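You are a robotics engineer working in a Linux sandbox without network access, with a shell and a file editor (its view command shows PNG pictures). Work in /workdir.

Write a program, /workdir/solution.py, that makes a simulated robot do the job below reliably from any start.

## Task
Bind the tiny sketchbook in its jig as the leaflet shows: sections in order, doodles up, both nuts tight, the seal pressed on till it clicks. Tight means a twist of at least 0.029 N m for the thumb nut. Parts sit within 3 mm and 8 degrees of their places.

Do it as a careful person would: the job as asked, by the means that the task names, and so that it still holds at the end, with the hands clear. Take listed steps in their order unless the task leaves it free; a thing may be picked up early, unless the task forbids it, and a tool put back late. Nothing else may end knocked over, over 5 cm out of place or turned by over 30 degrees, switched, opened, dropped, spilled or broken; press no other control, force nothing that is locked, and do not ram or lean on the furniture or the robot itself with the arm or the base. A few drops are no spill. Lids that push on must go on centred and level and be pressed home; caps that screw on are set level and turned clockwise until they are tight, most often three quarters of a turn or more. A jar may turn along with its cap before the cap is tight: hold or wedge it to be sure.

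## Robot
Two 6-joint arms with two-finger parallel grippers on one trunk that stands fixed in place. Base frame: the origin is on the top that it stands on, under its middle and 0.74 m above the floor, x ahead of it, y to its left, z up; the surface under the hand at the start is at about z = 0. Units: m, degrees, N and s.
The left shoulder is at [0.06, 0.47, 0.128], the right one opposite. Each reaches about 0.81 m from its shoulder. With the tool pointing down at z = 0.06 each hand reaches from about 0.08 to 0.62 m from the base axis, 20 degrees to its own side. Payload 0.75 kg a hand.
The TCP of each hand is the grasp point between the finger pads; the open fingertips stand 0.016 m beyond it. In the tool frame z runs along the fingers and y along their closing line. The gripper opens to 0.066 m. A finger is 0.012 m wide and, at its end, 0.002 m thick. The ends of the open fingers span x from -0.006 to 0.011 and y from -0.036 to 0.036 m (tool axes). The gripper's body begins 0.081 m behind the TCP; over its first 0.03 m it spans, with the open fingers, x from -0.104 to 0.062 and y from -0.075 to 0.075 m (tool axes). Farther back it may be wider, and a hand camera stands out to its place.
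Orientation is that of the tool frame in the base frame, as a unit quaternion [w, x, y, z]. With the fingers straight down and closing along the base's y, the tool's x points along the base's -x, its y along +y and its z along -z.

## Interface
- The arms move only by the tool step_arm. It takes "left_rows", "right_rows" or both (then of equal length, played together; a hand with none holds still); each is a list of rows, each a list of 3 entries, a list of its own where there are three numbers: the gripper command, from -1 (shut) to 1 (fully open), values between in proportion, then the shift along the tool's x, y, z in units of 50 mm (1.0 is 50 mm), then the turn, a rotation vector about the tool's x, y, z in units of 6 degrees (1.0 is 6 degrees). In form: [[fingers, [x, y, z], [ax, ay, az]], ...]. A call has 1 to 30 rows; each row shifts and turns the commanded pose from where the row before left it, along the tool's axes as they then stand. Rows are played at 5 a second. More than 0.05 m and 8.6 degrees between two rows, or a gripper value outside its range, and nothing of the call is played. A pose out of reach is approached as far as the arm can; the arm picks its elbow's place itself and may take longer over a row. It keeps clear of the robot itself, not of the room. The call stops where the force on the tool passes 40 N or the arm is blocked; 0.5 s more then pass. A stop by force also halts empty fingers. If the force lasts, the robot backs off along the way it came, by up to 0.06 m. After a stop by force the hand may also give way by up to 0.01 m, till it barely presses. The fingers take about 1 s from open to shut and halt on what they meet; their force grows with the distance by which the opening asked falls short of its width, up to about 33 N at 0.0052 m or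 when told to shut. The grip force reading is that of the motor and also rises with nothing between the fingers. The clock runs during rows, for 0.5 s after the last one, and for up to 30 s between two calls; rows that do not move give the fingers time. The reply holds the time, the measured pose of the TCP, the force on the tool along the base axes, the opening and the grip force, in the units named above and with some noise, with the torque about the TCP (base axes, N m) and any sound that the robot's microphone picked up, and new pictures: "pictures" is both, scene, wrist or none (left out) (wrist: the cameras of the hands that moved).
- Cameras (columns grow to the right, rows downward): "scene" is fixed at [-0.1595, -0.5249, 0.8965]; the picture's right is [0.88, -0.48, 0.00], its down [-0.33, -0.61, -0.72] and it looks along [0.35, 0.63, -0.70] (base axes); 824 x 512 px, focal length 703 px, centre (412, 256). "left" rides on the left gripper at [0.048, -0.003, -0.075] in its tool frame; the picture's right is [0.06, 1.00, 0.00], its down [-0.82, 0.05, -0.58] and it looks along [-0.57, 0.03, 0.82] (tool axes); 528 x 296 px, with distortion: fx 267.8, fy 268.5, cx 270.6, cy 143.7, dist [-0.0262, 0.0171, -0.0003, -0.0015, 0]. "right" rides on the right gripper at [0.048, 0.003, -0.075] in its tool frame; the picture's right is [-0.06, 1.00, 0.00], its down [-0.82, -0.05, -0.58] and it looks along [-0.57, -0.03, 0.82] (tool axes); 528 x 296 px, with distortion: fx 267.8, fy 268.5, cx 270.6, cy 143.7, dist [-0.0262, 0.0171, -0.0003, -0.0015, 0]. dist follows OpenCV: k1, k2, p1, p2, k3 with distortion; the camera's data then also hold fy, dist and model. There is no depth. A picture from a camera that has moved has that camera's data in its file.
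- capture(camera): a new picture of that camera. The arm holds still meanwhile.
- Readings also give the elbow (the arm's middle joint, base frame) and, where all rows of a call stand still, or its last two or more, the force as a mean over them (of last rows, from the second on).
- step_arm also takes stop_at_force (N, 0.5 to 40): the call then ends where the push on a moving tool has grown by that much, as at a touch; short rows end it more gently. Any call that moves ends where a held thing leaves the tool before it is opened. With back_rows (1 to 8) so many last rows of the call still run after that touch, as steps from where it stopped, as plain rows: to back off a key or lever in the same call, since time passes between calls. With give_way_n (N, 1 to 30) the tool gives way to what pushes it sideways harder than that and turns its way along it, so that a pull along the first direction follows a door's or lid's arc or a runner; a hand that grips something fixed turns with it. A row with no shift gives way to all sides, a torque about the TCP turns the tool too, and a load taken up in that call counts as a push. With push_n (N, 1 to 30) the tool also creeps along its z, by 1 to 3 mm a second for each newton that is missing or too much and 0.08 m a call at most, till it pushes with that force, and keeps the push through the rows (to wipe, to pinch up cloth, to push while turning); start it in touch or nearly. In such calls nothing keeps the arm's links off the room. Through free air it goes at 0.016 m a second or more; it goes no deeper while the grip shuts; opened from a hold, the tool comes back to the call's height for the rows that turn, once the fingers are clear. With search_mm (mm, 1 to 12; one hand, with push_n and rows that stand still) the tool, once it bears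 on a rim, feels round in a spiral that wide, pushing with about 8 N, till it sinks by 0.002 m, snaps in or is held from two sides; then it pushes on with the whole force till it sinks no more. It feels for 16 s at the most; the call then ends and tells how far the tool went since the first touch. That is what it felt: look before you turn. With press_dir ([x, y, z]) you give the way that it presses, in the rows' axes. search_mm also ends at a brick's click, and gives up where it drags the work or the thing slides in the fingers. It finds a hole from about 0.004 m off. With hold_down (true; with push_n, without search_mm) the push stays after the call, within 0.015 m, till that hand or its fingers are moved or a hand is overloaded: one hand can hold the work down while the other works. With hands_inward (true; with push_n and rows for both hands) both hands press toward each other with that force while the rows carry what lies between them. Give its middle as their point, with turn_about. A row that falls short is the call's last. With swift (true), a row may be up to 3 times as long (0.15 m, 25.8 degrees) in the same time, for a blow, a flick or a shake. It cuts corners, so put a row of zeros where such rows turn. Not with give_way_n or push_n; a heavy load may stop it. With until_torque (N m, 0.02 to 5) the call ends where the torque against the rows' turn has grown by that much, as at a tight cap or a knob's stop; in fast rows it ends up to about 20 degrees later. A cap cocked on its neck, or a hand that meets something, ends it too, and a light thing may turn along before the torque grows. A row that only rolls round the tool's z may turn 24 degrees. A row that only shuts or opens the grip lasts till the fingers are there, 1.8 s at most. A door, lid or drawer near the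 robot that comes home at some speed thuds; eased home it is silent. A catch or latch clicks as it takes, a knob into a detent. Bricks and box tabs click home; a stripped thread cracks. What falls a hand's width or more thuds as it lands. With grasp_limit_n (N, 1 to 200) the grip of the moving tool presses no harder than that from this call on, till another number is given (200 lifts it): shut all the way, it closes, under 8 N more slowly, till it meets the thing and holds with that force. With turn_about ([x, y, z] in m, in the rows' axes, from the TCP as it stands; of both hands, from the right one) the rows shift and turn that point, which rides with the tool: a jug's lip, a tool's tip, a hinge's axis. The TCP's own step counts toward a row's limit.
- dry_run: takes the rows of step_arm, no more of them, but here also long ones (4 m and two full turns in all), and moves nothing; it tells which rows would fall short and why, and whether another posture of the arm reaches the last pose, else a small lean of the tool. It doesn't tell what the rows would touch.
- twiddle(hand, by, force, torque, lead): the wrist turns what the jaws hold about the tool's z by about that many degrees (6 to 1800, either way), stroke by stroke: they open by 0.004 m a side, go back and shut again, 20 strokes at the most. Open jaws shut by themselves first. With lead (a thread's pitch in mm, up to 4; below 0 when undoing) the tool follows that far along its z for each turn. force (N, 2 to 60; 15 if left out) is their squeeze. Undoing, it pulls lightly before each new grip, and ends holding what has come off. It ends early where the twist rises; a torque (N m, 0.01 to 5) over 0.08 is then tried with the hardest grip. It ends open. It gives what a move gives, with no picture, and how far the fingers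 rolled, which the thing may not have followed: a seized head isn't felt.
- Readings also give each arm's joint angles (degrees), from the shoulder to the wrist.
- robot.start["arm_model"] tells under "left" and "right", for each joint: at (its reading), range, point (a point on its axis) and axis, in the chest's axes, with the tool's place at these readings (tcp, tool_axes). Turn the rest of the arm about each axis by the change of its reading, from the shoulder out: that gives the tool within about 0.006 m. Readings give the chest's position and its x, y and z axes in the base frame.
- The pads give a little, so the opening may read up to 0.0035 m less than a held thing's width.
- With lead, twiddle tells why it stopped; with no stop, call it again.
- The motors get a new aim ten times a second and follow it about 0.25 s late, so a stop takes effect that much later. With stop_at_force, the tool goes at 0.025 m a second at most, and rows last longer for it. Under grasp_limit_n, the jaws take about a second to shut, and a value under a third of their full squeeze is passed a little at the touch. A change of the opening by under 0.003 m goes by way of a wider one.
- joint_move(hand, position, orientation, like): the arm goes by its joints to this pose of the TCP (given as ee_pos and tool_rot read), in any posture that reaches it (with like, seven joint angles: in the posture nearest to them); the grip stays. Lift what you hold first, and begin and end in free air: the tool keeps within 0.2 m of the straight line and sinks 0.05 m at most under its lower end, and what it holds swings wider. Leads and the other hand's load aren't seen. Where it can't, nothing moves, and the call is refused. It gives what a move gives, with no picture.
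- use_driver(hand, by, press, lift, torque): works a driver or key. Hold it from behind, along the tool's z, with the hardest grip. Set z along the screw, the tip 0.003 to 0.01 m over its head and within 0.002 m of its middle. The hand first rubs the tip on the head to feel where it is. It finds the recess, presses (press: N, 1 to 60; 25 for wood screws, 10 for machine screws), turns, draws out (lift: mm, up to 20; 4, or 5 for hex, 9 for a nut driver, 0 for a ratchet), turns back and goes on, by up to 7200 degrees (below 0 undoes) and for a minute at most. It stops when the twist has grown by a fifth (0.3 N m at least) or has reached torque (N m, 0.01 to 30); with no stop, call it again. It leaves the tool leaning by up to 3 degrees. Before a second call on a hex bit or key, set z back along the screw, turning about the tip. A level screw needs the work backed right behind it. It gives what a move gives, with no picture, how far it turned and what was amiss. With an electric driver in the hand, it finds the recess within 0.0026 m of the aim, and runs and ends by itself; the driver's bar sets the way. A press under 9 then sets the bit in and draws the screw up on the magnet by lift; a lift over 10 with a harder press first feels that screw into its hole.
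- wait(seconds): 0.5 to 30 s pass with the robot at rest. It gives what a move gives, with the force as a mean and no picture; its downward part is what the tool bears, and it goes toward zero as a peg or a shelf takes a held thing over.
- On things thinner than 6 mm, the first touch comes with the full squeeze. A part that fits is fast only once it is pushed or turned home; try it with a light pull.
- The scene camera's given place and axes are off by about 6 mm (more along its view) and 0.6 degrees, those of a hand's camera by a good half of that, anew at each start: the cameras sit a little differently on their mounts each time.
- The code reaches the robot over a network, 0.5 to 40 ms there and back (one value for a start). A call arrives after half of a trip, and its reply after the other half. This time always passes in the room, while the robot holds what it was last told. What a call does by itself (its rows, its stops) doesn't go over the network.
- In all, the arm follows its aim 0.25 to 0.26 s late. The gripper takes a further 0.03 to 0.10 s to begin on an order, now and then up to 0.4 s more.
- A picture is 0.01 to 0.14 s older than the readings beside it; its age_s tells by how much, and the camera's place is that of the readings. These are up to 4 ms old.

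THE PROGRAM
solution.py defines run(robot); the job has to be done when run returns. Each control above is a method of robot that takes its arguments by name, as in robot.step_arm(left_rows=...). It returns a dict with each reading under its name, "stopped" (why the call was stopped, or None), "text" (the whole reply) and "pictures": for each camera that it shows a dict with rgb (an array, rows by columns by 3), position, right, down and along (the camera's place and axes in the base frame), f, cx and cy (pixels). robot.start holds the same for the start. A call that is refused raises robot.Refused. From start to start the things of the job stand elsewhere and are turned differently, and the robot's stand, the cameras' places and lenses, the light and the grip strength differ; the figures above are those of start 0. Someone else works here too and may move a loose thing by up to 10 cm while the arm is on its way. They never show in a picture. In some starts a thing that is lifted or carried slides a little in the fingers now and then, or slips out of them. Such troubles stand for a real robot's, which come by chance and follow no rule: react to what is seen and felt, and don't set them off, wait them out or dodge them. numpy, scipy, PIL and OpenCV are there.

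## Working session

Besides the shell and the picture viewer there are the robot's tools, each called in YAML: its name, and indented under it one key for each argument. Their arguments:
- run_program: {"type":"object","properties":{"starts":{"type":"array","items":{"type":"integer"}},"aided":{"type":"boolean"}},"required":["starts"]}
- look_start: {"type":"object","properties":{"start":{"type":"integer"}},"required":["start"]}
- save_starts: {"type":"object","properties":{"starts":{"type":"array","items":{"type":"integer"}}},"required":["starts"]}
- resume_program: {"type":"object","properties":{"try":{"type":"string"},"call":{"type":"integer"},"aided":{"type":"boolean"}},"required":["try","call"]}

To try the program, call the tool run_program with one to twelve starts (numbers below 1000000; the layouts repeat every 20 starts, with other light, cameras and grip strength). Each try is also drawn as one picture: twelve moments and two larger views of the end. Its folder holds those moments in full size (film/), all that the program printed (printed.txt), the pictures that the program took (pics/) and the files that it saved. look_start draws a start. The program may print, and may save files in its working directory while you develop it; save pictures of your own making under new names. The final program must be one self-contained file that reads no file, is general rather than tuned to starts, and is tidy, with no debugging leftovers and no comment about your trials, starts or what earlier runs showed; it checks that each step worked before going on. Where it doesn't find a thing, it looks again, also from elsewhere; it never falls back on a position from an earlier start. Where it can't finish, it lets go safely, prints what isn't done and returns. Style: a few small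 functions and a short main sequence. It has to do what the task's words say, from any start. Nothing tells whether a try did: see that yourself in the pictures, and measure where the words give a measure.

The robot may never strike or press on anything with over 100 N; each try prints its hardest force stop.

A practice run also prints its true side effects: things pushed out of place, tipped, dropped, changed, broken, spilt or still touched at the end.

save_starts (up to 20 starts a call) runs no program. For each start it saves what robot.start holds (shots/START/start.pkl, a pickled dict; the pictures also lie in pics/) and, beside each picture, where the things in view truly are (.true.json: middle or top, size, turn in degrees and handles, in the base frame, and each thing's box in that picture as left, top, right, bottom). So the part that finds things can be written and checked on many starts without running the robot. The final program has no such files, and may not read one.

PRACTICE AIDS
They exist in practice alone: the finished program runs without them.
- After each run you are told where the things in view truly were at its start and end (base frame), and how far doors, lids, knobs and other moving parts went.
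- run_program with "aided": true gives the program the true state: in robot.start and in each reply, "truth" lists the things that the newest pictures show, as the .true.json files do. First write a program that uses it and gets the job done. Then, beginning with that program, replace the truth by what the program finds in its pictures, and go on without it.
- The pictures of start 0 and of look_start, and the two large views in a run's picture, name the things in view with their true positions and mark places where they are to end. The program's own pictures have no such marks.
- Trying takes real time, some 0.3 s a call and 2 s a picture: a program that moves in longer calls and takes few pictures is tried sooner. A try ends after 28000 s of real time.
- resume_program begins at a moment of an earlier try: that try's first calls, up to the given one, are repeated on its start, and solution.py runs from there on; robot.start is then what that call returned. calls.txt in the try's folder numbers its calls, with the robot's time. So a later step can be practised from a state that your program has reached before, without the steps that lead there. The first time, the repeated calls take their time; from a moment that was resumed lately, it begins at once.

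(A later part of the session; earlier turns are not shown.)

View /workdir/tmp/a.png

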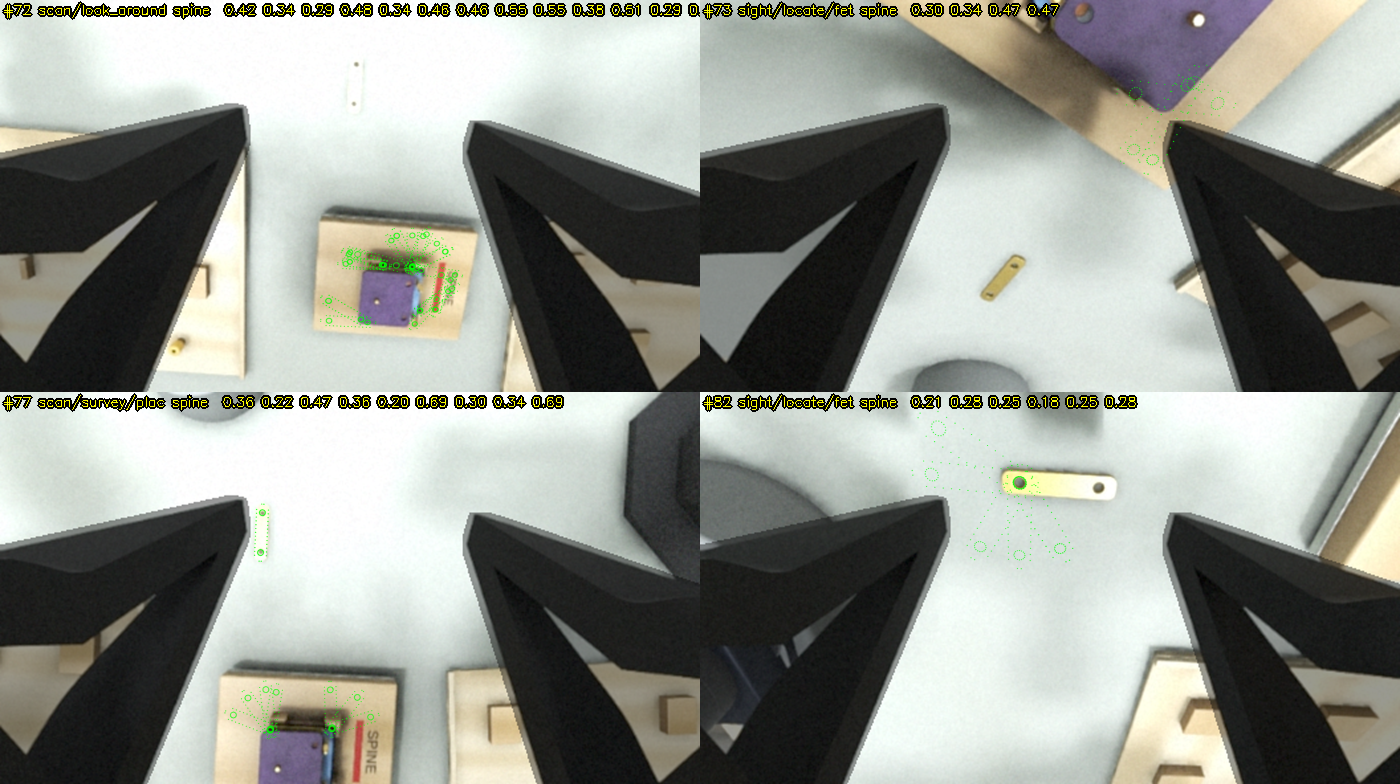

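```bash
cd /workdir/dev; wc -l src/*.py; cat src/a_geom.py src/b_shapes.py src/c_view.py
```

```text
   79 src/a_geom.py
   42 src/b_shapes.py
  111 src/c_view.py
  217 src/d_arm.py
   49 src/e_calib.py
  322 src/f_parts.py
  344 src/g_bench.py
  227 src/h_job.py
 1391 total
"""Binds the tiny sketchbook in its jig.

The left arm assembles; the right arm passes it what lies beyond its reach. Poses are 4 x 4 matrices in the base
frame. The frame of a part sits in the middle of its underside, with z up and y toward the spine. The frame of a hand
sits between the fingertips, with z up the fingers, x along their closing line and y toward the camera.
"""
from contextlib import contextmanager, suppress

import cv2
import numpy as np
from scipy.optimize import least_squares
from scipy.spatial.transform import Rotation

MM, DEG = 1e-3, np.pi / 180


class Trouble(Exception):
    """A step did not work, but may be tried again."""


class Lost(Exception):
    """The job cannot be finished."""


# ---------------------------------------------------------------- poses

def pose(place=(0, 0, 0), turn=(0, 0, 0)):
    T = np.eye(4)
    T[:3, :3], T[:3, 3] = cv2.Rodrigues(np.array(turn, float))[0], place
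    return T


def shift(x=0, y=0, z=0):
    return pose((x, y, z))


def upright(place, yaw=0):
    return pose(place, (0, 0, yaw))


def tipped(x, y=0):
    """A turn by so many degrees about the level axes."""
    return pose(turn=(x * DEG, y * DEG, 0))


def inverse(T):
    return np.linalg.inv(T)


def apply(T, points):
    return np.asarray(points) @ T[:3, :3].T + T[:3, 3]


def vector(T):
    """The place and the rotation vector of a pose."""
    return np.r_[T[:3, 3], Rotation.from_matrix(T[:3, :3]).as_rotvec()]


def nudge(x):
    return pose(x[:3], x[3:])


def yaw_of(T):
    return np.arctan2(T[1, 0] - T[0, 1], T[0, 0] + T[1, 1])


def tilt_of(T):
    return np.arccos(np.clip(T[2, 2], -1, 1))


def apart(A, B):
    """The distance between two poses along the table."""
    return np.linalg.norm(A[:2, 3] - B[:2, 3])


def wrap(angle):
    return (angle + np.pi) % (2 * np.pi) - np.pi


# ---------------------------------------------------------------- shapes
# Edges are rows of a point and a direction; seen from outside, the thing lies to the left of that direction.

def line(a, b, count):
    a, b = np.array(a, float), np.array(b, float)
    along = (np.arange(count)[:, None] + 0.5) / count
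    return np.c_[a + (b - a) * along, np.tile((b - a) / np.linalg.norm(b - a), (count, 1))]


def circle(x, y, z, radius, count, hole=False):
    angle = 2 * np.pi * np.arange(count) / count
    c, s, sign = np.cos(angle), np.sin(angle), -1 if hole else 1
    return np.c_[x + radius * c, y + radius * s, z + 0 * c, -sign * s, sign * c, 0 * c]


def rectangle(width, depth, z, pitch, y=0, corner=1 * MM):
    w, d = width / 2, depth / 2
    sides = [((corner - w, -d), (w - corner, -d)), ((w, corner - d), (w, d - corner)),
             ((w - corner, d), (corner - w, d)), ((-w, d - corner), (-w, corner - d))]
    return np.vstack([line((a[0], a[1] + y, z), (b[0], b[1] + y, z), max(2, int(np.hypot(*np.subtract(b, a)) / pitch)))
                      for a, b in sides])


def finger_edges(width):
    """The outlines of both fingers in the hand's frame: inner edge, tip, outer edge."""
    edges = []
    for side in (1, -1):
        corners = [[side * (width / 2 + 2.76 * MM), -11 * MM, 30 * MM], [side * width / 2, -0.9 * MM, 0],
                   [side * width / 2, 9.1 * MM, 0], [side * (width / 2 + 2 * MM), 9.1 * MM, 0],
                   [side * (width / 2 + 14.8 * MM), 15.3 * MM, 30 * MM]]
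        for i, count in ((0, 14), (1, 8), (3, 14)):
            edges.append(line(corners[i], corners[i + 1], count) * [1, 1, 1, -side, -side, -side])
    return np.vstack(edges)


JIG_TOP, JIG_BED = 22 * MM, 36 * MM
BAR_Y = 42.4 * MM
JIG_RIM = rectangle(110 * MM, 140.2 * MM, JIG_TOP, 5 * MM, corner=5 * MM)
JIG_PLATE = np.vstack([rectangle(50.7 * MM, 6.2 * MM, JIG_TOP + 0.6 * MM, 2 * MM, BAR_Y), JIG_RIM])
JIG_EDGES = np.vstack([JIG_PLATE, rectangle(44.9 * MM, 39.1 * MM, JIG_BED - 1.5 * MM, 2.5 * MM, corner=3 * MM)])


# ---------------------------------------------------------------- pictures

def spread(side, height, tilt, yaw):
    """How far a pose may be off, in mm and degrees."""
    return np.array([side * MM, side * MM, height * MM, tilt * DEG, tilt * DEG, yaw * DEG])


def chroma(rgb):
    """Red over green, blue over green, and brightness, all as logarithms."""
    r, g, b = np.moveaxis(np.log(np.maximum(rgb, 0) + 3), -1, 0)
    return np.stack([r - g, b - g, (r + g + b) / 3], -1)


def outlines(mask):
    return cv2.findContours(mask.astype(np.uint8), cv2.RETR_EXTERNAL, cv2.CHAIN_APPROX_NONE)[0]


class View:
    """A picture of a hand's camera, and where that camera was."""

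    def __init__(self, picture, camera, table=0):
        self.rgb, self.camera = picture["rgb"].astype(np.float32), camera
        self.focal = np.array([picture["f"], picture.get("fy", picture["f"])])
        self.centre = np.array([picture["cx"], picture["cy"]]) - 0.5
        self.distortion = np.array(picture.get("dist", np.zeros(5)))
        self.tints = (chroma(cv2.GaussianBlur(self.rgb, (0, 0), 0.7)) - table).astype(np.float32)
        self.free = np.ones(self.rgb.shape[:2], np.float32)

    def pixels(self, points):
        P = apply(inverse(self.camera), points)
        x, y = np.moveaxis(np.clip(P[..., :2] / np.maximum(P[..., 2:], 1e-3), -2, 2), -1, 0)
        k1, k2, p1, p2, k3 = self.distortion
        r = x * x + y * y
        gain = 1 + r * (k1 + r * (k2 + r * k3))
        bent = [x * gain + 2 * p1 * x * y + p2 * (r + 2 * x * x), y * gain + p1 * (r + 2 * y * y) + 2 * p2 * x * y]
        return np.stack(bent, -1) * self.focal + self.centre

    def flat(self, pixels):
        """These pixels as an ideal camera of unit focal length would have them."""
        bent = ((np.asarray(pixels, float) - self.centre) / self.focal).reshape(-1, 1, 2)
        return cv2.undistortPoints(bent, np.eye(3), self.distortion).reshape(-1, 2)

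    def on_plane(self, pixels, height):
        """Where the rays of these pixels meet a level plane."""
        flat = self.flat(pixels)
        rays, eye = np.c_[flat, np.ones(len(flat))] @ self.camera[:3, :3].T, self.camera[:3, 3]
        return eye + rays * (height - eye[2]) / np.minimum(rays[:, 2:], -0.05)

    def eye(self, T):
        """The camera's place in the frame of a pose."""
        return apply(inverse(T), self.camera[:3, 3])

    def scale(self, T):
        """Pixels per millimetre at a pose."""
        return self.focal[0] * MM / np.linalg.norm(self.eye(T))

    @staticmethod
    def sample(image, pixels):
        return cv2.remap(image, pixels.astype(np.float32), None, cv2.INTER_CUBIC)

    def hide(self, pixels):
        """Marks the convex hull of these pixels as not to be looked at."""
        hidden = np.zeros(self.free.shape, np.uint8)
        cv2.fillConvexPoly(hidden, cv2.convexHull(pixels.round().astype(np.int32)), 1)
        self.free[cv2.dilate(hidden, np.ones((7, 7))) > 0] = 0

    def seen(self, pixels):
        inside = np.all((pixels > 3) & (pixels < np.array(self.free.shape[::-1]) - 4), axis=-1)
        return inside & (self.sample(self.free, pixels[None])[0] > 0.5)

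    def tints_at(self, T, points):
        return self.sample(self.tints, self.pixels(apply(T, points))[None])[0]

    def search(self, T, edges, reach, mask=None):
        """Looks across each edge for the nearest strong step: of colour, or out of the mask if one is given."""
        points = apply(T, edges[:, :3])
        at = self.pixels(points)
        along = self.pixels(points + 0.1 * MM * edges[:, 3:] @ T[:3, :3].T) - at
        along /= np.linalg.norm(along, axis=1, keepdims=True) + 1e-9
        out = along[:, ::-1] * [-1, 1]
        offsets = np.arange(-reach - 1, reach + 1.1, 0.5)
        grid = at[:, None] + offsets[:, None] * out[:, None]
        profile = sum(self.sample(self.rgb if mask is None else mask, grid + k * along[:, None]) for k in (-1, 0, 1))
        step = (profile[:, :-2] - profile[:, 2:]) / 3
        step = np.linalg.norm(step, axis=2) if mask is None else 50 * step
        best = np.argmax((step * np.exp(-0.5 * (offsets[1:-1] / reach) ** 2))[:, 1:-1], axis=1) + 1
        a, b, c = (step[np.arange(len(best)), best + k] for k in (-1, 0, 1))
        offset = offsets[best + 1] + 0.5 * np.clip(0.5 * (a - c) / np.minimum(a - 2 * b + c, -1e-6), -1, 1)
        least = 2 if mask is not None else 2 + 0.012 * np.linalg.norm(profile.mean(1), axis=1) / 3
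        return at + offset[:, None] * out, out, (b > least) & (b >= np.maximum(a, c)) & self.seen(at)

    def fit(self, edges, T, doubt, reaches, mask=None, prior=None):
        """Moves a pose till its edges lie on those in the picture. Gives it and a score from 0 to 1."""
        prior = T if prior is None else prior
        for reach in reaches:
            found, out, ok = self.search(T, edges, reach, mask)
            for _ in range(4):
                inside = inverse(self.camera) @ T
                P = apply(inside, edges[:, :3])
                miss = np.sum((self.pixels(apply(T, edges[:, :3])) - found) * out, axis=1)
                slope = np.c_[out, -np.sum(out * P[:, :2], axis=1) / P[:, 2]] * self.focal[0] / P[:, 2:]
                slope = slope @ inside[:3, :3]
                J = np.c_[slope, np.cross(edges[:, :3], slope)]
                weight = ok / (1 + (4 * miss / reach) ** 2) / (0.5 * reach) ** 2
                pull = J.T @ (weight * miss) + vector(inverse(prior) @ T) / doubt ** 2
                T = T @ nudge(-np.linalg.solve(J.T * weight @ J + np.diag(doubt ** -2), pull))
        hits, seen = (np.array([part.mean() for part in np.array_split(flags, 8)])
                      for flags in (ok & (np.abs(miss) < 0.8), self.seen(found)))
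        return T, np.exp(np.mean(np.log((hits + 0.05 + 0.1 * (1 - seen)) / (seen + 0.05 + 0.3 * (1 - seen)))))
```

```bash
cd /workdir/dev; cat src/d_arm.py src/e_calib.py
```

```text
# ---------------------------------------------------------------- arms

JOINTS = [0, 1, 3, 4, 5, 6]
TOOL_TO_HAND = np.array([[0, 1, 0, 0], [1, 0, 0, 0], [0, 0, -1, 16 * MM], [0, 0, 0, 1]])
OPEN, ROLL = 66 * MM, 165 * DEG
FRICTION = np.array([0.16, 0.66, 0.48, 0.16, 0.28, 0.24]) * DEG  # how far each joint trails its command


class Arm:
    def __init__(self, robot, side):
        self.robot, self.side = robot, side
        model, chest = robot.start["arm_model"][side], np.array(robot.start["chest position"])
        self.zero, self.limits = np.radians(model["at"])[JOINTS], np.radians(model["range"])[JOINTS]
        self.pivots, self.axes = np.array(model["point"])[JOINTS] + chest, np.array(model["axis"])[JOINTS]
        self.axes /= np.linalg.norm(self.axes, axis=1, keepdims=True)
        self.home = pose(model["tcp"] + chest, Rotation.from_matrix(np.transpose(model["tool_axes"])).as_rotvec())
        self.offsets = np.zeros(6)                           # true joint angles less those read
        self.sag = np.array([[0, -0.75, -0.4, 0, 0, -0.1], [0, -0.37, 0, 0, 0, 0]]) * DEG  # and its growth with reach
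        self.nudges = np.tile(1.4 * FRICTION, (2, 1))        # the pulses that just start a joint, down and up
        self.table = np.zeros(3)                             # the chroma of the table in this arm's camera
        self.opening, self.held, self.span, self.clicked = OPEN, None, 0, False
        self.read(robot.start)
        picture = robot.start["pictures"][side]
        axes = Rotation.from_matrix(np.transpose([picture["right"], picture["down"], picture["along"]]))
        self.mount = inverse(self.hand) @ pose(picture["position"], axes.as_rotvec())
        self.mount_by_fingers(picture)
        self.aim, self.synced = self.slack(self.angles), False
        self.resync()

    def forward(self, angles):
        """The hand's pose at these joint angles, and its Jacobian."""
        T, axes, pivots = np.eye(4), [], []
        for axis, pivot, angle in zip(self.axes, self.pivots, angles - self.zero):
            axes.append(T[:3, :3] @ axis)
            pivots.append(apply(T, pivot))
            T = T @ pose(pivot, axis * angle) @ pose(-pivot)
        T = T @ self.home @ TOOL_TO_HAND
        return T, np.c_[np.cross(axes, T[:3, 3] - pivots), axes].T

    def backward(self, goal, angles=None):
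        """The joint angles for a pose of the hand, or None where it has none."""
        if angles is None:
            bearing = np.arctan2(*(goal[:3, 3] - self.pivots[0])[1::-1])
            sign = np.sign(self.axes[0, 2])
            angles = np.array([sign * bearing, 0.2, 1.8, 0, 1.1, sign * wrap(bearing - yaw_of(goal) + np.pi / 2)])
        for _ in range(40):
            T, J = self.forward(angles)
            miss = np.r_[goal[:3, 3] - T[:3, 3], vector(goal @ inverse(T))[3:]]
            if np.abs(miss).max() < 1e-6:
                return np.r_[angles[:5], wrap(angles[5])]
            step = np.linalg.lstsq(J, miss, rcond=None)[0]
            angles = angles + step * min(1, 0.3 / np.abs(step).max())
        return None

    def reaches(self, *goals):
        margin = np.array([5, 5, 18, 60, 5, 5]) * DEG
        angles = [self.backward(goal) for goal in goals]
        return all(q is not None and np.all((q > self.limits[:, 0] + margin) & (q < self.limits[:, 1] - margin))
                   for q in angles)

    def read(self, reply):
        w, x, y, z = reply[self.side + "_tool_rot"]
        tool = pose(reply[self.side + "_ee_pos"], Rotation.from_quat([x, y, z, w]).as_rotvec())
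        self.angles = self.backward(tool @ TOOL_TO_HAND, np.radians(reply[self.side + "_joint angles"])[JOINTS])
        self.width, self.reply = reply[self.side + "_grip_width"], reply
        self.clicked |= any(sound in str(reply.get("heard")) for sound in ("snap", "click"))

    @property
    def hand(self):
        return self.forward(self.angles + self.offsets)[0]

    @property
    def twist(self):
        """The torque against a clockwise roll."""
        return self.reply[self.side + "_wrist_torque"][2]

    def load(self, angles):
        return np.array([1, (np.linalg.norm((self.forward(angles)[0][:3, 3] - self.pivots[0])[:2]) - 0.35) / 0.1])

    def slack(self, angles):
        """The command that just holds the joints at these angles."""
        return angles + self.load(angles) @ self.sag

    def leaning(self):
        """The command that holds the arm where it is and lets it follow what it holds downward."""
        down = -np.sign(self.forward(self.angles)[1][2, 1]) * np.eye(6)[1]
        return self.slack(self.angles) + FRICTION * down

    def resync(self):
        """Gives the arm an absolute command where it stands, since rows only tell how the command changes."""
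        aim = self.slack(self.angles)
        tool = self.forward(aim)[0] @ inverse(TOOL_TO_HAND)
        turn = np.roll(Rotation.from_matrix(tool[:3, :3]).as_quat(), 1)
        with suppress(self.robot.Refused):
            self.read(self.robot.joint_move(hand=self.side, position=tool[:3, 3].tolist(), orientation=turn.tolist(),
                                            like=self.reply[self.side + "_joint angles"]))
            self.aim, self.synced = aim, True

    def row(self, step):
        return [2 * self.opening / OPEN - 1, (step[:3] / 0.05).tolist(), (step[3:] / (6 * DEG)).tolist()]

    def rows(self, commands):
        tools = [self.forward(q)[0] @ inverse(TOOL_TO_HAND) for q in [self.aim, *commands]]
        return [self.row(vector(inverse(a) @ b)) for a, b in zip(tools, tools[1:])]

    def gets_to(self, goal):
        """Asks the robot whether the arm can go to a pose from here."""
        end = self.backward(goal)
        rows = None if end is None else self.rows(np.linspace(self.aim, end - self.offsets, 13)[1:])
        return end is not None and "fall short" not in self.robot.dry_run(**{self.side + "_rows": rows})["text"]

    def send(self, rows, aim, **options):
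        """Plays rows that end at this command. Tells why they were cut short, which leaves the command unknown."""
        self.read(self.robot.step_arm(**{self.side + "_rows": rows}, **options))
        stopped = self.reply["stopped"] or next((key for key in self.reply if "out of reach" in key), "")
        self.aim, self.synced = (self.angles, False) if stopped else (aim, self.synced)
        return stopped

    def play(self, commands, **options):
        for first in range(0, len(commands), 30):
            some = commands[first:first + 30]
            stopped = self.send(self.rows(some), some[-1], **options)
            if stopped:
                raise Trouble(f"a move of the {self.side} arm ended early ({stopped})")

    def roll_left(self):
        """How far the hand can still roll clockwise."""
        return self.angles[5] + ROLL

    def roll(self, angle, pace, hold):
        """Takes up a command, then rolls the hand clockwise by the last joint alone."""
        count = int(abs(angle) / pace) + 1
        aim = self.backward(self.forward(hold)[0] @ upright((0, 0, 0), -angle), hold - np.eye(6)[5] * angle)
        return self.send(self.rows([hold]) + [self.row(np.eye(6)[5] * angle / count)] * count, aim)

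    def push(self, force):
        """Presses along the fingers."""
        self.send([self.row(np.zeros(6))] * 8, self.aim, push_n=force)
        self.aim, self.synced = self.angles, False

    def move(self, *goals, speed=1.0, learn=True):
        """Goes through these poses, each joint led by its friction, and leaves the joints slack at the last one."""
        commands, start = [], self.angles
        for goal in goals:
            if not self.reaches(goal):
                raise Trouble(f"the {self.side} arm does not reach {goal[:3, 3].round(3)}")
            end = self.backward(goal) - self.offsets
            travel = end - start
            length = max(np.abs(travel).max() / (5 * DEG), *(
                np.linalg.norm(part) / most for q in (start, end)
                for part, most in zip(np.split(self.forward(q)[1] @ travel, 2), (35 * MM, 6.5 * DEG))))
            count = int(length / speed) + 2
            pace = np.minimum(1, np.minimum(np.arange(count), np.arange(count)[::-1]) / 2 + 0.5)
            lead = FRICTION * np.tanh(travel / (0.1 * DEG))
            commands += [self.slack(start + travel * done) + lead for done in np.cumsum(pace) / pace.sum()]
            start = end
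        self.play(commands + [commands[-1], self.slack(end)])
        if not self.synced and self.hand[2, 3] > 25 * MM:
            self.resync()
        elif learn:
            self.sag += np.outer(self.load(end) * (0.2, 0.06), (end - self.angles) * (np.abs(travel) > 1 * DEG))

    def lower(self, goal):
        """Goes down to a pose. Where friction holds the hand short of it, it aims lower by as much."""
        self.move(goal @ shift(z=20 * MM), goal, speed=0.3, learn=False)
        short = self.hand[2, 3] - goal[2, 3]
        if short > 1.5 * MM and self.reply[self.side + "_wrist_force"][2] < 12:
            self.move(shift(z=-short) @ goal, speed=0.3, learn=False)

    def settle(self, goal, point=(0, 0, 0), within=0.4 * MM):
        """Taps the joints with short pulses till a point of the hand is where the goal puts it."""
        tapped, wrist = [0, 1, 2, 5], self.aim[3:5]
        for _ in range(16):
            hand, J = self.forward(self.angles + self.offsets)
            miss, twist = apply(goal, point) - apply(hand, point), wrap(yaw_of(goal) - yaw_of(hand))
            if np.hypot(*miss[:2]) < within and abs(miss[2]) < 2 * within and abs(twist) < within / (30 * MM):
                return
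            J = np.vstack([J[:3] + np.cross(J[3:].T, hand[:3, :3] @ point).T, 20 * MM * J[5]])[:, tapped]
            step = np.zeros(6)
            step[tapped] = np.linalg.solve(J, np.r_[miss, 20 * MM * twist])
            step[tapped] *= np.abs(step[tapped]) * np.linalg.norm(J, axis=0) > 0.45 * within
            way, before, hold = np.sign(step), self.angles, self.slack(self.angles + step)
            which, hold[3:5] = ((way > 0).astype(int), np.arange(6)), wrist
            self.play([hold + way * self.nudges[which], hold])
            short = np.abs(step) - (self.angles - before) * way
            change = np.where(short > 0.8 * np.abs(step), 0.15, np.clip(0.6 * short / FRICTION, -0.3, 0.15))
            self.nudges[which] += np.abs(way) * change * FRICTION
            self.nudges = np.clip(self.nudges, 0.7 * FRICTION, 3 * FRICTION)

    def fingers(self, opening, **options):
        self.opening = opening
        self.play([self.aim], **options)

    def release(self, opening):
        """Stops bearing on things, then opens the fingers."""
        self.play([self.slack(self.angles)])
        self.held = None
        self.fingers(opening)

    def mount_by_fingers(self, picture):
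        """Corrects the camera's place on the hand from where the fingers show."""
        view = View(picture, self.mount)
        dark = -np.log(view.rgb.mean(axis=2) + 25)
        hand, _ = view.fit(finger_edges(self.width), np.eye(4), spread(20, 20, 0.4, 0.4), (25, 16, 10, 6, 3, 2), dark)
        self.mount = inverse(hand) @ self.mount

    def look(self):
        self.play([self.aim], pictures="wrist")
        hand = self.hand
        view = View(self.reply["pictures"][self.side], hand @ self.mount, self.table)
        for finger in np.split(finger_edges(self.width), 2):
            outline = view.pixels(apply(hand, finger[:, :3]))
            ends, roots = outline[[0, -1]], outline[[13, -14]]
            view.hide(np.vstack([outline, ends + 8 * (ends - roots)]))
        return view


# ---------------------------------------------------------------- calibration on the jig

def gaze(arm, eye, target):
    """The pose of the hand that puts its camera at eye, with target just beyond the fingertips in the picture."""
    way = np.subtract(target, eye)
    lean = 28 - np.arctan2(np.hypot(*way[:2]), -way[2]) / DEG
    return upright(eye, np.arctan2(way[1], way[0]) + np.pi / 2) @ tipped(lean) @ pose(-arm.mount[:3, 3])


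def blobs(view, mask, height):
    """The patches of a mask as rectangles on a level plane: middle, yaw of the long side, length, width."""
    for contour in outlines(mask):
        if len(contour) >= 12:
            middle, size, angle = cv2.minAreaRect((view.on_plane(contour[:, 0], height)[:, :2] / MM).astype(np.float32))
            yield np.array(middle) * MM, (angle + 90 * (size[1] > size[0])) * DEG, max(size) * MM, min(size) * MM


def sight_jig(view, expected=None, edges=JIG_EDGES):
    """The jig's pose, looked for about the expected one or else from its red bar, or None."""
    if expected is None:
        r, g, b = np.moveaxis(cv2.GaussianBlur(view.rgb, (0, 0), 0.6) + 4, 2, 0)
        bars = blobs(view, (r > 1.7 * g) & (b > 0.58 * g) & (r > 1.7 * b), JIG_TOP)
        guesses = [upright((*middle, 0), yaw + way) @ shift(y=-BAR_Y) for middle, yaw, length, width in bars
                   for way in (0, np.pi) if 35 * MM < length < 70 * MM and width < 12 * MM]
    else:
        guesses = [expected @ shift(x * MM, y * MM) for x in range(-27, 28, 9) for y in range(-27, 28, 9)]
    fits = [view.fit(edges, T, spread(10, 10, 3, 4), (8, 6, 4, 3, 2, 1.5)) for T in guesses]
    return max(fits + [(None, 0.6)], key=lambda fit: fit[1])[0]


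def calibrate(arms, sightings, jig):
    """Fits the joints' offsets and the cameras' mounts to sightings of the jig. Gives the jig's pose."""
    doubt = np.r_[np.tile(np.r_[[1.5 * DEG] * 6, spread(0.3, 0.3, 0.3, 0.3)], 2), 0.1, 0.1, 0.1]
    placed = lambda x: upright((jig[0, 3] + x[24], jig[1, 3] + x[25], 0), yaw_of(jig) + x[26])

    def misses(x):
        errors, own = [x / doubt], dict(zip(arms, x[:24].reshape(2, 2, 6)))
        for arm, angles, seen in sightings:
            T = inverse(placed(x)) @ arm.forward(angles + own[arm][0])[0] @ nudge(own[arm][1]) @ arm.mount @ seen
            errors.append(vector(T) / spread(0.4, 0.5, 0.2, 0.15) * (0.18 / np.linalg.norm(seen[:3, 3])) ** 2)
        return np.concatenate(errors)

    x = least_squares(misses, np.zeros(27), x_scale=doubt, max_nfev=4).x
    x = least_squares(misses, x, x_scale=doubt, loss="soft_l1", f_scale=2, max_nfev=8).x
    for arm, (offsets, mount) in zip(arms, x[:24].reshape(2, 2, 6)):
        arm.offsets, arm.mount = offsets, nudge(mount) @ arm.mount
    return placed(x)
```

```bash
cd /workdir/dev; cat src/f_parts.py
```

```text
# ---------------------------------------------------------------- the parts and how they are found

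POST_X, POST_Y, POST_TOP = 16 * MM, 17 * MM, 26 * MM
STUD_Y, STUD_TOP = -8 * MM, 6 * MM


def square(reach, pitch=MM):
    """A level grid of points about the origin."""
    x, y = np.meshgrid(*[np.arange(-round(reach / pitch), round(reach / pitch) + 1) * pitch] * 2)
    return np.dstack([x, y, 0 * x])


def patch(xs, ys, z):
    return np.array([[x * MM, y * MM, z] for x in xs for y in ys])


def near(tints, hue, tolerance):
    return np.exp(-0.5 * np.sum((tints[..., :2] - hue) ** 2, -1) / tolerance ** 2)


class Grip:
    """A way to hold a part: the width between the fingers, and the hand's pose in the part's frame.

    The part can be put into the book from a final grip; the others serve to pass it on.
    """

    def __init__(self, span, yaw, place, back=0, lean=0, final=True):
        self.span, self.opening = span, min(OPEN, span + 14 * MM)
        self.lean, self.final = lean, final and not lean
        self.pose = upright(np.array(place) * MM, yaw * DEG) @ tipped(lean) @ shift(y=-back * MM)


class Part:
    """Something to be bound in. Colours are chroma over that of the table."""
    turns, doubt, variants = [0], spread(10, 6, 0.1, 0.01), [np.eye(4)]
    least_seen, least_like, least_score, tries = 0.975, 0.1, 0.35, 8

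    def __init__(self, name, size, holes=(), hole_y=0):
        self.name, self.hole_y = name, hole_y * MM
        self.width, self.depth, self.height = np.array(size) * MM
        self.holes, self.round = [x * MM for x in holes], size[0] == size[1]

    def grips(self):
        """In the middle of the pads to pass it on, and on the hand's axis to put it in."""
        return [Grip(self.width, yaw, (0, 0, 2), back, lean, final) for yaw in range(0, 360, 30)
                for back, lean, final in ((4, 0, False), (self.back, 0, True), (4, 25, False), (4, -25, False))]

    def outline(self, eye):
        return rectangle(self.width, self.depth, self.height, 3 * MM, corner=3 * MM)

    def marks(self, eye):
        return np.vstack([circle(x, self.hole_y, self.height, 2.35 * MM, 16, hole=True) for x in self.holes])

    def edges(self, eye):
        return np.vstack([self.outline(eye), self.marks(eye)])

    def tone(self, tints):
        return tints[..., 2]

    def stencil(self, x, y):
        """Where the tone is high, and where it is low."""
        reach = np.min([np.hypot(x - hole, y) for hole in self.holes], 0)
        return (reach > 2.8 * MM) & (reach < 4.6 * MM), reach < 1.8 * MM

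    def likeness(self, plan, seen, yaw):
        """How well the part, turned by yaw, matches each spot of a plan view of the tone."""
        x, y, _ = np.moveaxis(apply(upright((0, 0, 0), -yaw), square(38 * MM)), -1, 0)
        high, low = (region / region.sum() for region in self.stencil(x, y))
        return cv2.filter2D(plan, -1, high - low) * (cv2.filter2D(seen, -1, high + low) > 2 * self.least_seen)

    def could_be(self, view, T):
        ring = np.vstack([circle(x, 0, self.height, 3.7 * MM, 8)[:, :3] for x in self.holes])
        return np.mean(view.tints_at(T, ring) @ [0, 1, -0.5] < -0.15) > 0.45

    def looks_right(self, view, T):
        return self.could_be(view, T)

    def refine(self, view, T, doubt, prior):
        """Fits the part to the picture. Gives its pose and a score."""
        T, _ = view.fit(self.edges(view.eye(T)), T, doubt, [view.scale(T) + 1], prior=prior)
        return view.fit(self.edges(view.eye(T)), T, doubt, (2, 1.5), prior=prior)

    def rating(self, view, T, score):
        return score * (1 if self.looks_right(view, T) else 0.5)

    def fit_near(self, view, guess):
        return best_fit(view, self, guess @ np.array(self.variants), self.doubt)


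class Strip(Part):
    turns, doubt, least_score = np.arange(0, 180, 6) * DEG, spread(10, 6, 1, 15), 0.6

    def grips(self):
        return ([Grip(self.width, yaw, (0, 0, z), 3) for z in (-1.5, 0.3) for yaw in (0, 180)]
                + [Grip(self.width, yaw, (0, 0, 0.3), 4, lean) for lean in (25, -25) for yaw in (0, 180)]
                + [Grip(self.depth, yaw, (x, 0, 0.3), 4, lean, final=False)
                   for lean in (0, 25, -25) for x in (0, -12, 12) for yaw in (90, -90)])


class Nut(Part):
    back, variants = 0, [shift(y=y * MM) for y in (0, -2, 2, -4, 4)]

    def outline(self, eye):
        return circle(0, 0, self.height, 5.75 * MM, 24)

    def marks(self, eye):
        return circle(0, 0, self.height, 1.85 * MM, 16, hole=True)

    def looks_right(self, view, T):
        """Its hole is darker than its face."""
        face, hole = (np.median(view.tints_at(T, circle(0, 0, self.height, radius * MM, 12)[:, :3])[:, 2])
                      for radius in (3.4, 0.9))
        return self.could_be(view, T) and face > hole + 0.25


class Seal(Part):
    back, least_like, variants = 2, 0.4, Nut.variants[:3]

    def outline(self, eye):
        rim = circle(0, 0, 6.5 * MM, 6 * MM, 48)
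        return rim[rim[:, :2] @ eye[:2] < 1 * MM * np.linalg.norm(eye[:2])]

    def refine(self, view, T, doubt, prior):
        """Against a coloured ground, its rim is where the grey ends."""
        grey = -3 * np.abs(view.tints[..., 1] - 0.06) * np.exp(view.tints[..., 2])
        return view.fit(self.outline(view.eye(T)), T, doubt, np.array([3, 1.5, 0.4]) * view.scale(T) + 1, grey)

    @staticmethod
    def roundness(plan, pitch):
        """Chrome takes on the look of what is around it, but its edges run in circles, on all sides of its middle."""
        slope = np.dot(np.dstack(np.gradient(plan, pitch / MM)), [1j, 1]) ** 2
        ring = np.dot(square(7 * MM, pitch), [1, 1j, 0])
        scores = []
        for side in range(-4, 4):
            sector = (np.angle(ring) // (np.pi / 4) == side) & (np.abs(np.abs(ring) - 5.2 * MM) < 1.6 * MM)
            radial = np.exp(2j * np.angle(ring)) * sector / sector.sum()
            x, y, whole = (cv2.filter2D(of(slope).copy(), -1, of(radial).copy()) for of in (np.real, np.imag, np.abs))
            scores.append(np.clip((x + y) / (whole + 0.002), 0.05, 1))
        return np.exp(np.mean(np.log(scores), 0))

    def likeness(self, plan, seen, yaw):
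        return self.roundness(plan, MM) * cv2.erode(seen, np.ones((17, 17)))

    def fit_near(self, view, guess):
        spots = apply(guess, square(10 * MM, 0.4 * MM))
        plan = view.sample(view.tints[..., 2], view.pixels(spots + (0, 0, 7 * MM)))
        scores = self.roundness(plan, 0.4 * MM)[18:-18, 18:-18]
        return shift(*spots[18:-18, 18:-18].reshape(-1, 3)[scores.argmax()]), scores.max()

    def could_be(self, view, T):
        dome = view.tints_at(T, circle(0, 0, 7.5 * MM, 2 * MM, 12)[:, :3]).mean(0)
        return np.hypot(*(dome[:2] - (0, 0.06))) < 0.17


class Page(Part):
    turns, doubt = np.arange(0, 180, 12) * DEG, spread(10, 8, 0.3, 15)
    variants = [upright((0, 0, 0), k * np.pi / 2) for k in range(4)]
    least_seen, least_like, tries = 0.75, 0.25, 2

    def __init__(self, name, colour):
        super().__init__(name, (45, 41.2, 1.6), (-16, 16), 16)
        self.colour = np.array(colour)

    def grips(self):
        return [Grip(self.depth if yaw % 180 else self.width, yaw, (0, 0, z), back, lean, yaw == 0 and back == 2)
                for z in (-2, 0.3) for lean in (0, 15, -15, 30, -30)
                for back in (2, 15, -7) for yaw in (0, 180, 90, -90)]

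    def tone(self, tints):
        return near(tints, self.colour, 0.05 + 0.25 * np.hypot(*self.colour))

    def stencil(self, x, y):
        out = np.maximum(np.abs(x) - self.width / 2, np.abs(y) - self.depth / 2)
        return (out < -0.5 * MM) & (out > -4 * MM), (out > MM) & (out < 4 * MM)

    def refine(self, view, T, doubt, prior):
        """A plate is first fitted to where its colour ends."""
        reaches, tone = np.array([4, 2]) * view.scale(T) + 1, self.tone(view.tints).astype(np.float32)
        return super().refine(view, view.fit(self.outline(view.eye(T)), T, doubt, reaches, tone)[0], doubt, prior)

    def margin(self, view, T):
        return view.tints_at(T, rectangle(self.width - 4 * MM, self.depth - 4 * MM, self.height, 4 * MM)[:, :3])

    def could_be(self, view, T):
        return self.tone(self.margin(view, T)).mean() > 0.35

    def looks_right(self, view, T):
        """Both of its holes must stand out."""
        ring = lambda x, radius: view.tints_at(T, circle(x, self.hole_y, self.height, radius * MM, 8)[:, :3])
        return all(np.linalg.norm(ring(x, 1.4) - ring(x, 3.5).mean(0), axis=1).mean() > 0.15 for x in self.holes)

    def rating(self, view, T, score):
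        return super().rating(view, T, score) * self.could_be(view, T)

    def by_corners(self, view, guess):
        """The poses that put its corners on those of the patch of its colour near a guess."""
        window = np.zeros(view.free.shape, np.uint8)
        cv2.fillConvexPoly(window, view.pixels(apply(guess, circle(0, 0, 0, 45 * MM, 16)[:, :3])).astype(np.int32), 1)
        mask = cv2.drawContours(0 * window, outlines(window * (self.tone(view.tints) > 0.5)), -1, 1, cv2.FILLED)
        brush = cv2.getStructuringElement(cv2.MORPH_ELLIPSE, [int(8 * view.scale(guess)) | 1] * 2)
        hull = max(map(cv2.convexHull, outlines(cv2.morphologyEx(mask, cv2.MORPH_OPEN, brush))),
                   key=cv2.contourArea, default=[])
        if len(hull) < 6:
            return []
        seen = view.flat(cv2.approxPolyN(hull.astype(np.float32), 4).reshape(-1, 2))
        corners = np.array([[-1, -1, 0], [-1, 1, 0], [1, 1, 0], [1, -1, 0]]) * (self.width / 2, self.depth / 2, 0)
        found = [cv2.solvePnPGeneric(np.roll(corners, k, 0), seen, np.eye(3), None, flags=cv2.SOLVEPNP_IPPE)
                 for k in range(4) if len(seen) == 4]
        poses = [view.camera @ pose(place.ravel(), turn.ravel()) @ shift(z=-self.height)
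                 for _, turns, places, _ in found for turn, place in zip(turns, places)]
        return [T for T in poses if tilt_of(T) < 70 * DEG and -0.02 < T[2, 3] < 0.08]

    def fit_near(self, view, guess):
        """A plate may lie aslant on other things."""
        T, score = super().fit_near(view, guess)
        if score < 0.85:
            starts = [guess @ turn @ tipped(x, y) for turn in self.variants for x in (-18, 0, 18) for y in (-18, 0, 18)]
            slant, better = best_fit(view, self, starts + self.by_corners(view, guess), spread(10, 8, 8, 15))
            if better > score + (0.08 if tilt_of(slant) > 6 * DEG else 0.2):
                return slant, better
        return T, score


class GreyPage(Page):
    least_like, tries = 0.08, 3

    def is_painted(self, view, T):
        """White and grey have one hue, but the face of the white section is painted blue."""
        face = view.tints_at(T, patch(range(-9, 10, 3), range(-9, 10, 3), self.height))
        return np.median(face[:, 0]) < np.median(self.margin(view, T)[:, 0]) - 0.08 and np.median(face[:, 1]) > 0

    def could_be(self, view, T):
        return super().could_be(view, T) and not self.is_painted(view, T)


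class WhitePage(GreyPage):
    def tone(self, tints):
        """From the table it differs mainly in being lighter."""
        return near(tints, self.colour, 0.1) * np.exp(np.clip(tints[..., 2], -1, 1))

    def could_be(self, view, T):
        return near(np.median(self.margin(view, T), 0), self.colour, 0.1) > 0.7 and self.is_painted(view, T)


class FrontCover(Page):
    def __init__(self, name):
        Part.__init__(self, name, (49.8, 43.8, 2), (-16, 16), 17)

    def walled(self, edges, eye):
        """The cover is dark all over: where a wall faces the eye, what shows is the foot of that wall."""
        facing = np.sum(edges[:, [4, 3]] * [1, -1] * (eye[:2] - edges[:, :2]), 1) > 0
        return edges - np.outer(facing, [0, 0, self.height, 0, 0, 0])

    def outline(self, eye):
        return self.walled(super().outline(eye), eye)

    def marks(self, eye):
        return self.walled(super().marks(eye), eye)

    def tone(self, tints):
        red, blue = tints[..., 0], tints[..., 1]
        return np.clip(np.min([4 * (red + blue) - 1, 6 * (blue - red), 12 * red], 0), 0, 1)

    def looks_right(self, view, T):
        return self.tone(view.tints_at(T, patch((-9, 0, 9), (-8,), STUD_TOP - MM))) @ [1, -2, 1] > 1


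class BackCover(FrontCover):
    def grips(self):
        """Across both posts if that can be done, else by one."""
        both = [Grip(36 * MM, yaw, (0, 17, 12), 3, lean) for lean in (0, 15, -15, 30, -30) for yaw in (0, 180)]
        return both + [Grip(4 * MM, yaw, (x, 17, 15), 3, lean, final=False)
                       for lean in (20, -20, 35, -35) for yaw in range(0, 360, 30) for x in (-16, 16)]

    def marks(self, eye):
        """The flanks and tips of the posts."""
        corners = [(2 * MM, 0, 17 * MM), (2 * MM, 0, 23 * MM), (1 * MM, 0, POST_TOP)]
        flank = np.vstack([line(*corners[:2], 4), line(*corners[1:], 2)])
        post = np.vstack([flank, flank * [-1, 1, 1, 1, -1, -1], circle(0, 0, POST_TOP, 1 * MM, 12)[2:5]])
        frames = [upright((x, POST_Y, 0), np.arctan2(eye[1] - POST_Y, eye[0] - x) + np.pi / 2) for x in self.holes]
        return np.vstack([np.c_[apply(T, post[:, :3]), post[:, 3:] @ T[:3, :3].T] for T in frames])

    def looks_right(self, view, T):
        return np.all(view.tints_at(T, patch((-16, 16), (17,), 21 * MM))[:, 1] < -0.1)


PAGES = [WhitePage("white section", (0.015, 0.06)), Page("pink section", (0.48, 0.26)),
         Page("blue section", (-0.40, 0.47)), Page("yellow section", (0.11, -0.89)),
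         Page("green section", (-0.45, -0.28)), Page("orange section", (0.50, -0.53)),
         GreyPage("grey section", (0, 0.125))]
BACK, FRONT = BackCover("back cover"), FrontCover("front cover")
STRIP = Strip("spine strip", (45.8, 9.4, 3), (-16, 16))
NUT, SEAL = Nut("thumb nut", (12, 12, 9), [0]), Seal("seal", (12, 12, 8))


def guesses(part, view, middle, radius):
    """Level poses, within a radius of a point, at which the picture is most like the part."""
    spots = square(radius + 35 * MM)
    pixels = view.pixels(middle + spots + (0, 0, part.height))
    seen = (view.sample(view.free, pixels) > 0.9).astype(np.float32)
    plan = view.sample(part.tone(view.tints).astype(np.float32), pixels) * seen
    scores = [part.likeness(plan, seen, yaw) for yaw in part.turns]
    best, turn = np.max(scores, 0) * (np.linalg.norm(spots, axis=2) < radius), np.argmax(scores, 0)
    peaks = np.flatnonzero((best == cv2.dilate(best, np.ones((9, 9)))) & (best > part.least_like))
    poses = [upright(middle + spots.reshape(-1, 3)[i], part.turns[turn.flat[i]])
             for i in peaks[np.argsort(-best.flat[peaks])][:60]]
    return [T for T in poses if part.could_be(view, T)]


def best_fit(view, part, starts, doubt):
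    fits = [part.refine(view, start, doubt, start) for start in starts]
    return max([(T, part.rating(view, T, score)) for T, score in fits], key=lambda fit: fit[1])


def spot(part, view, middle, radius, expected=None):
    """The fits of a part within a radius of a point, the best first."""
    fits = [part.fit_near(view, guess) for guess in guesses(part, view, middle, radius)[:part.tries]]
    if expected is not None and tilt_of(expected) > 3 * DEG:
        fits.append(best_fit(view, part, [expected], spread(5, 5, 5, 5)))
    return sorted(fits, key=lambda fit: -fit[1])
```

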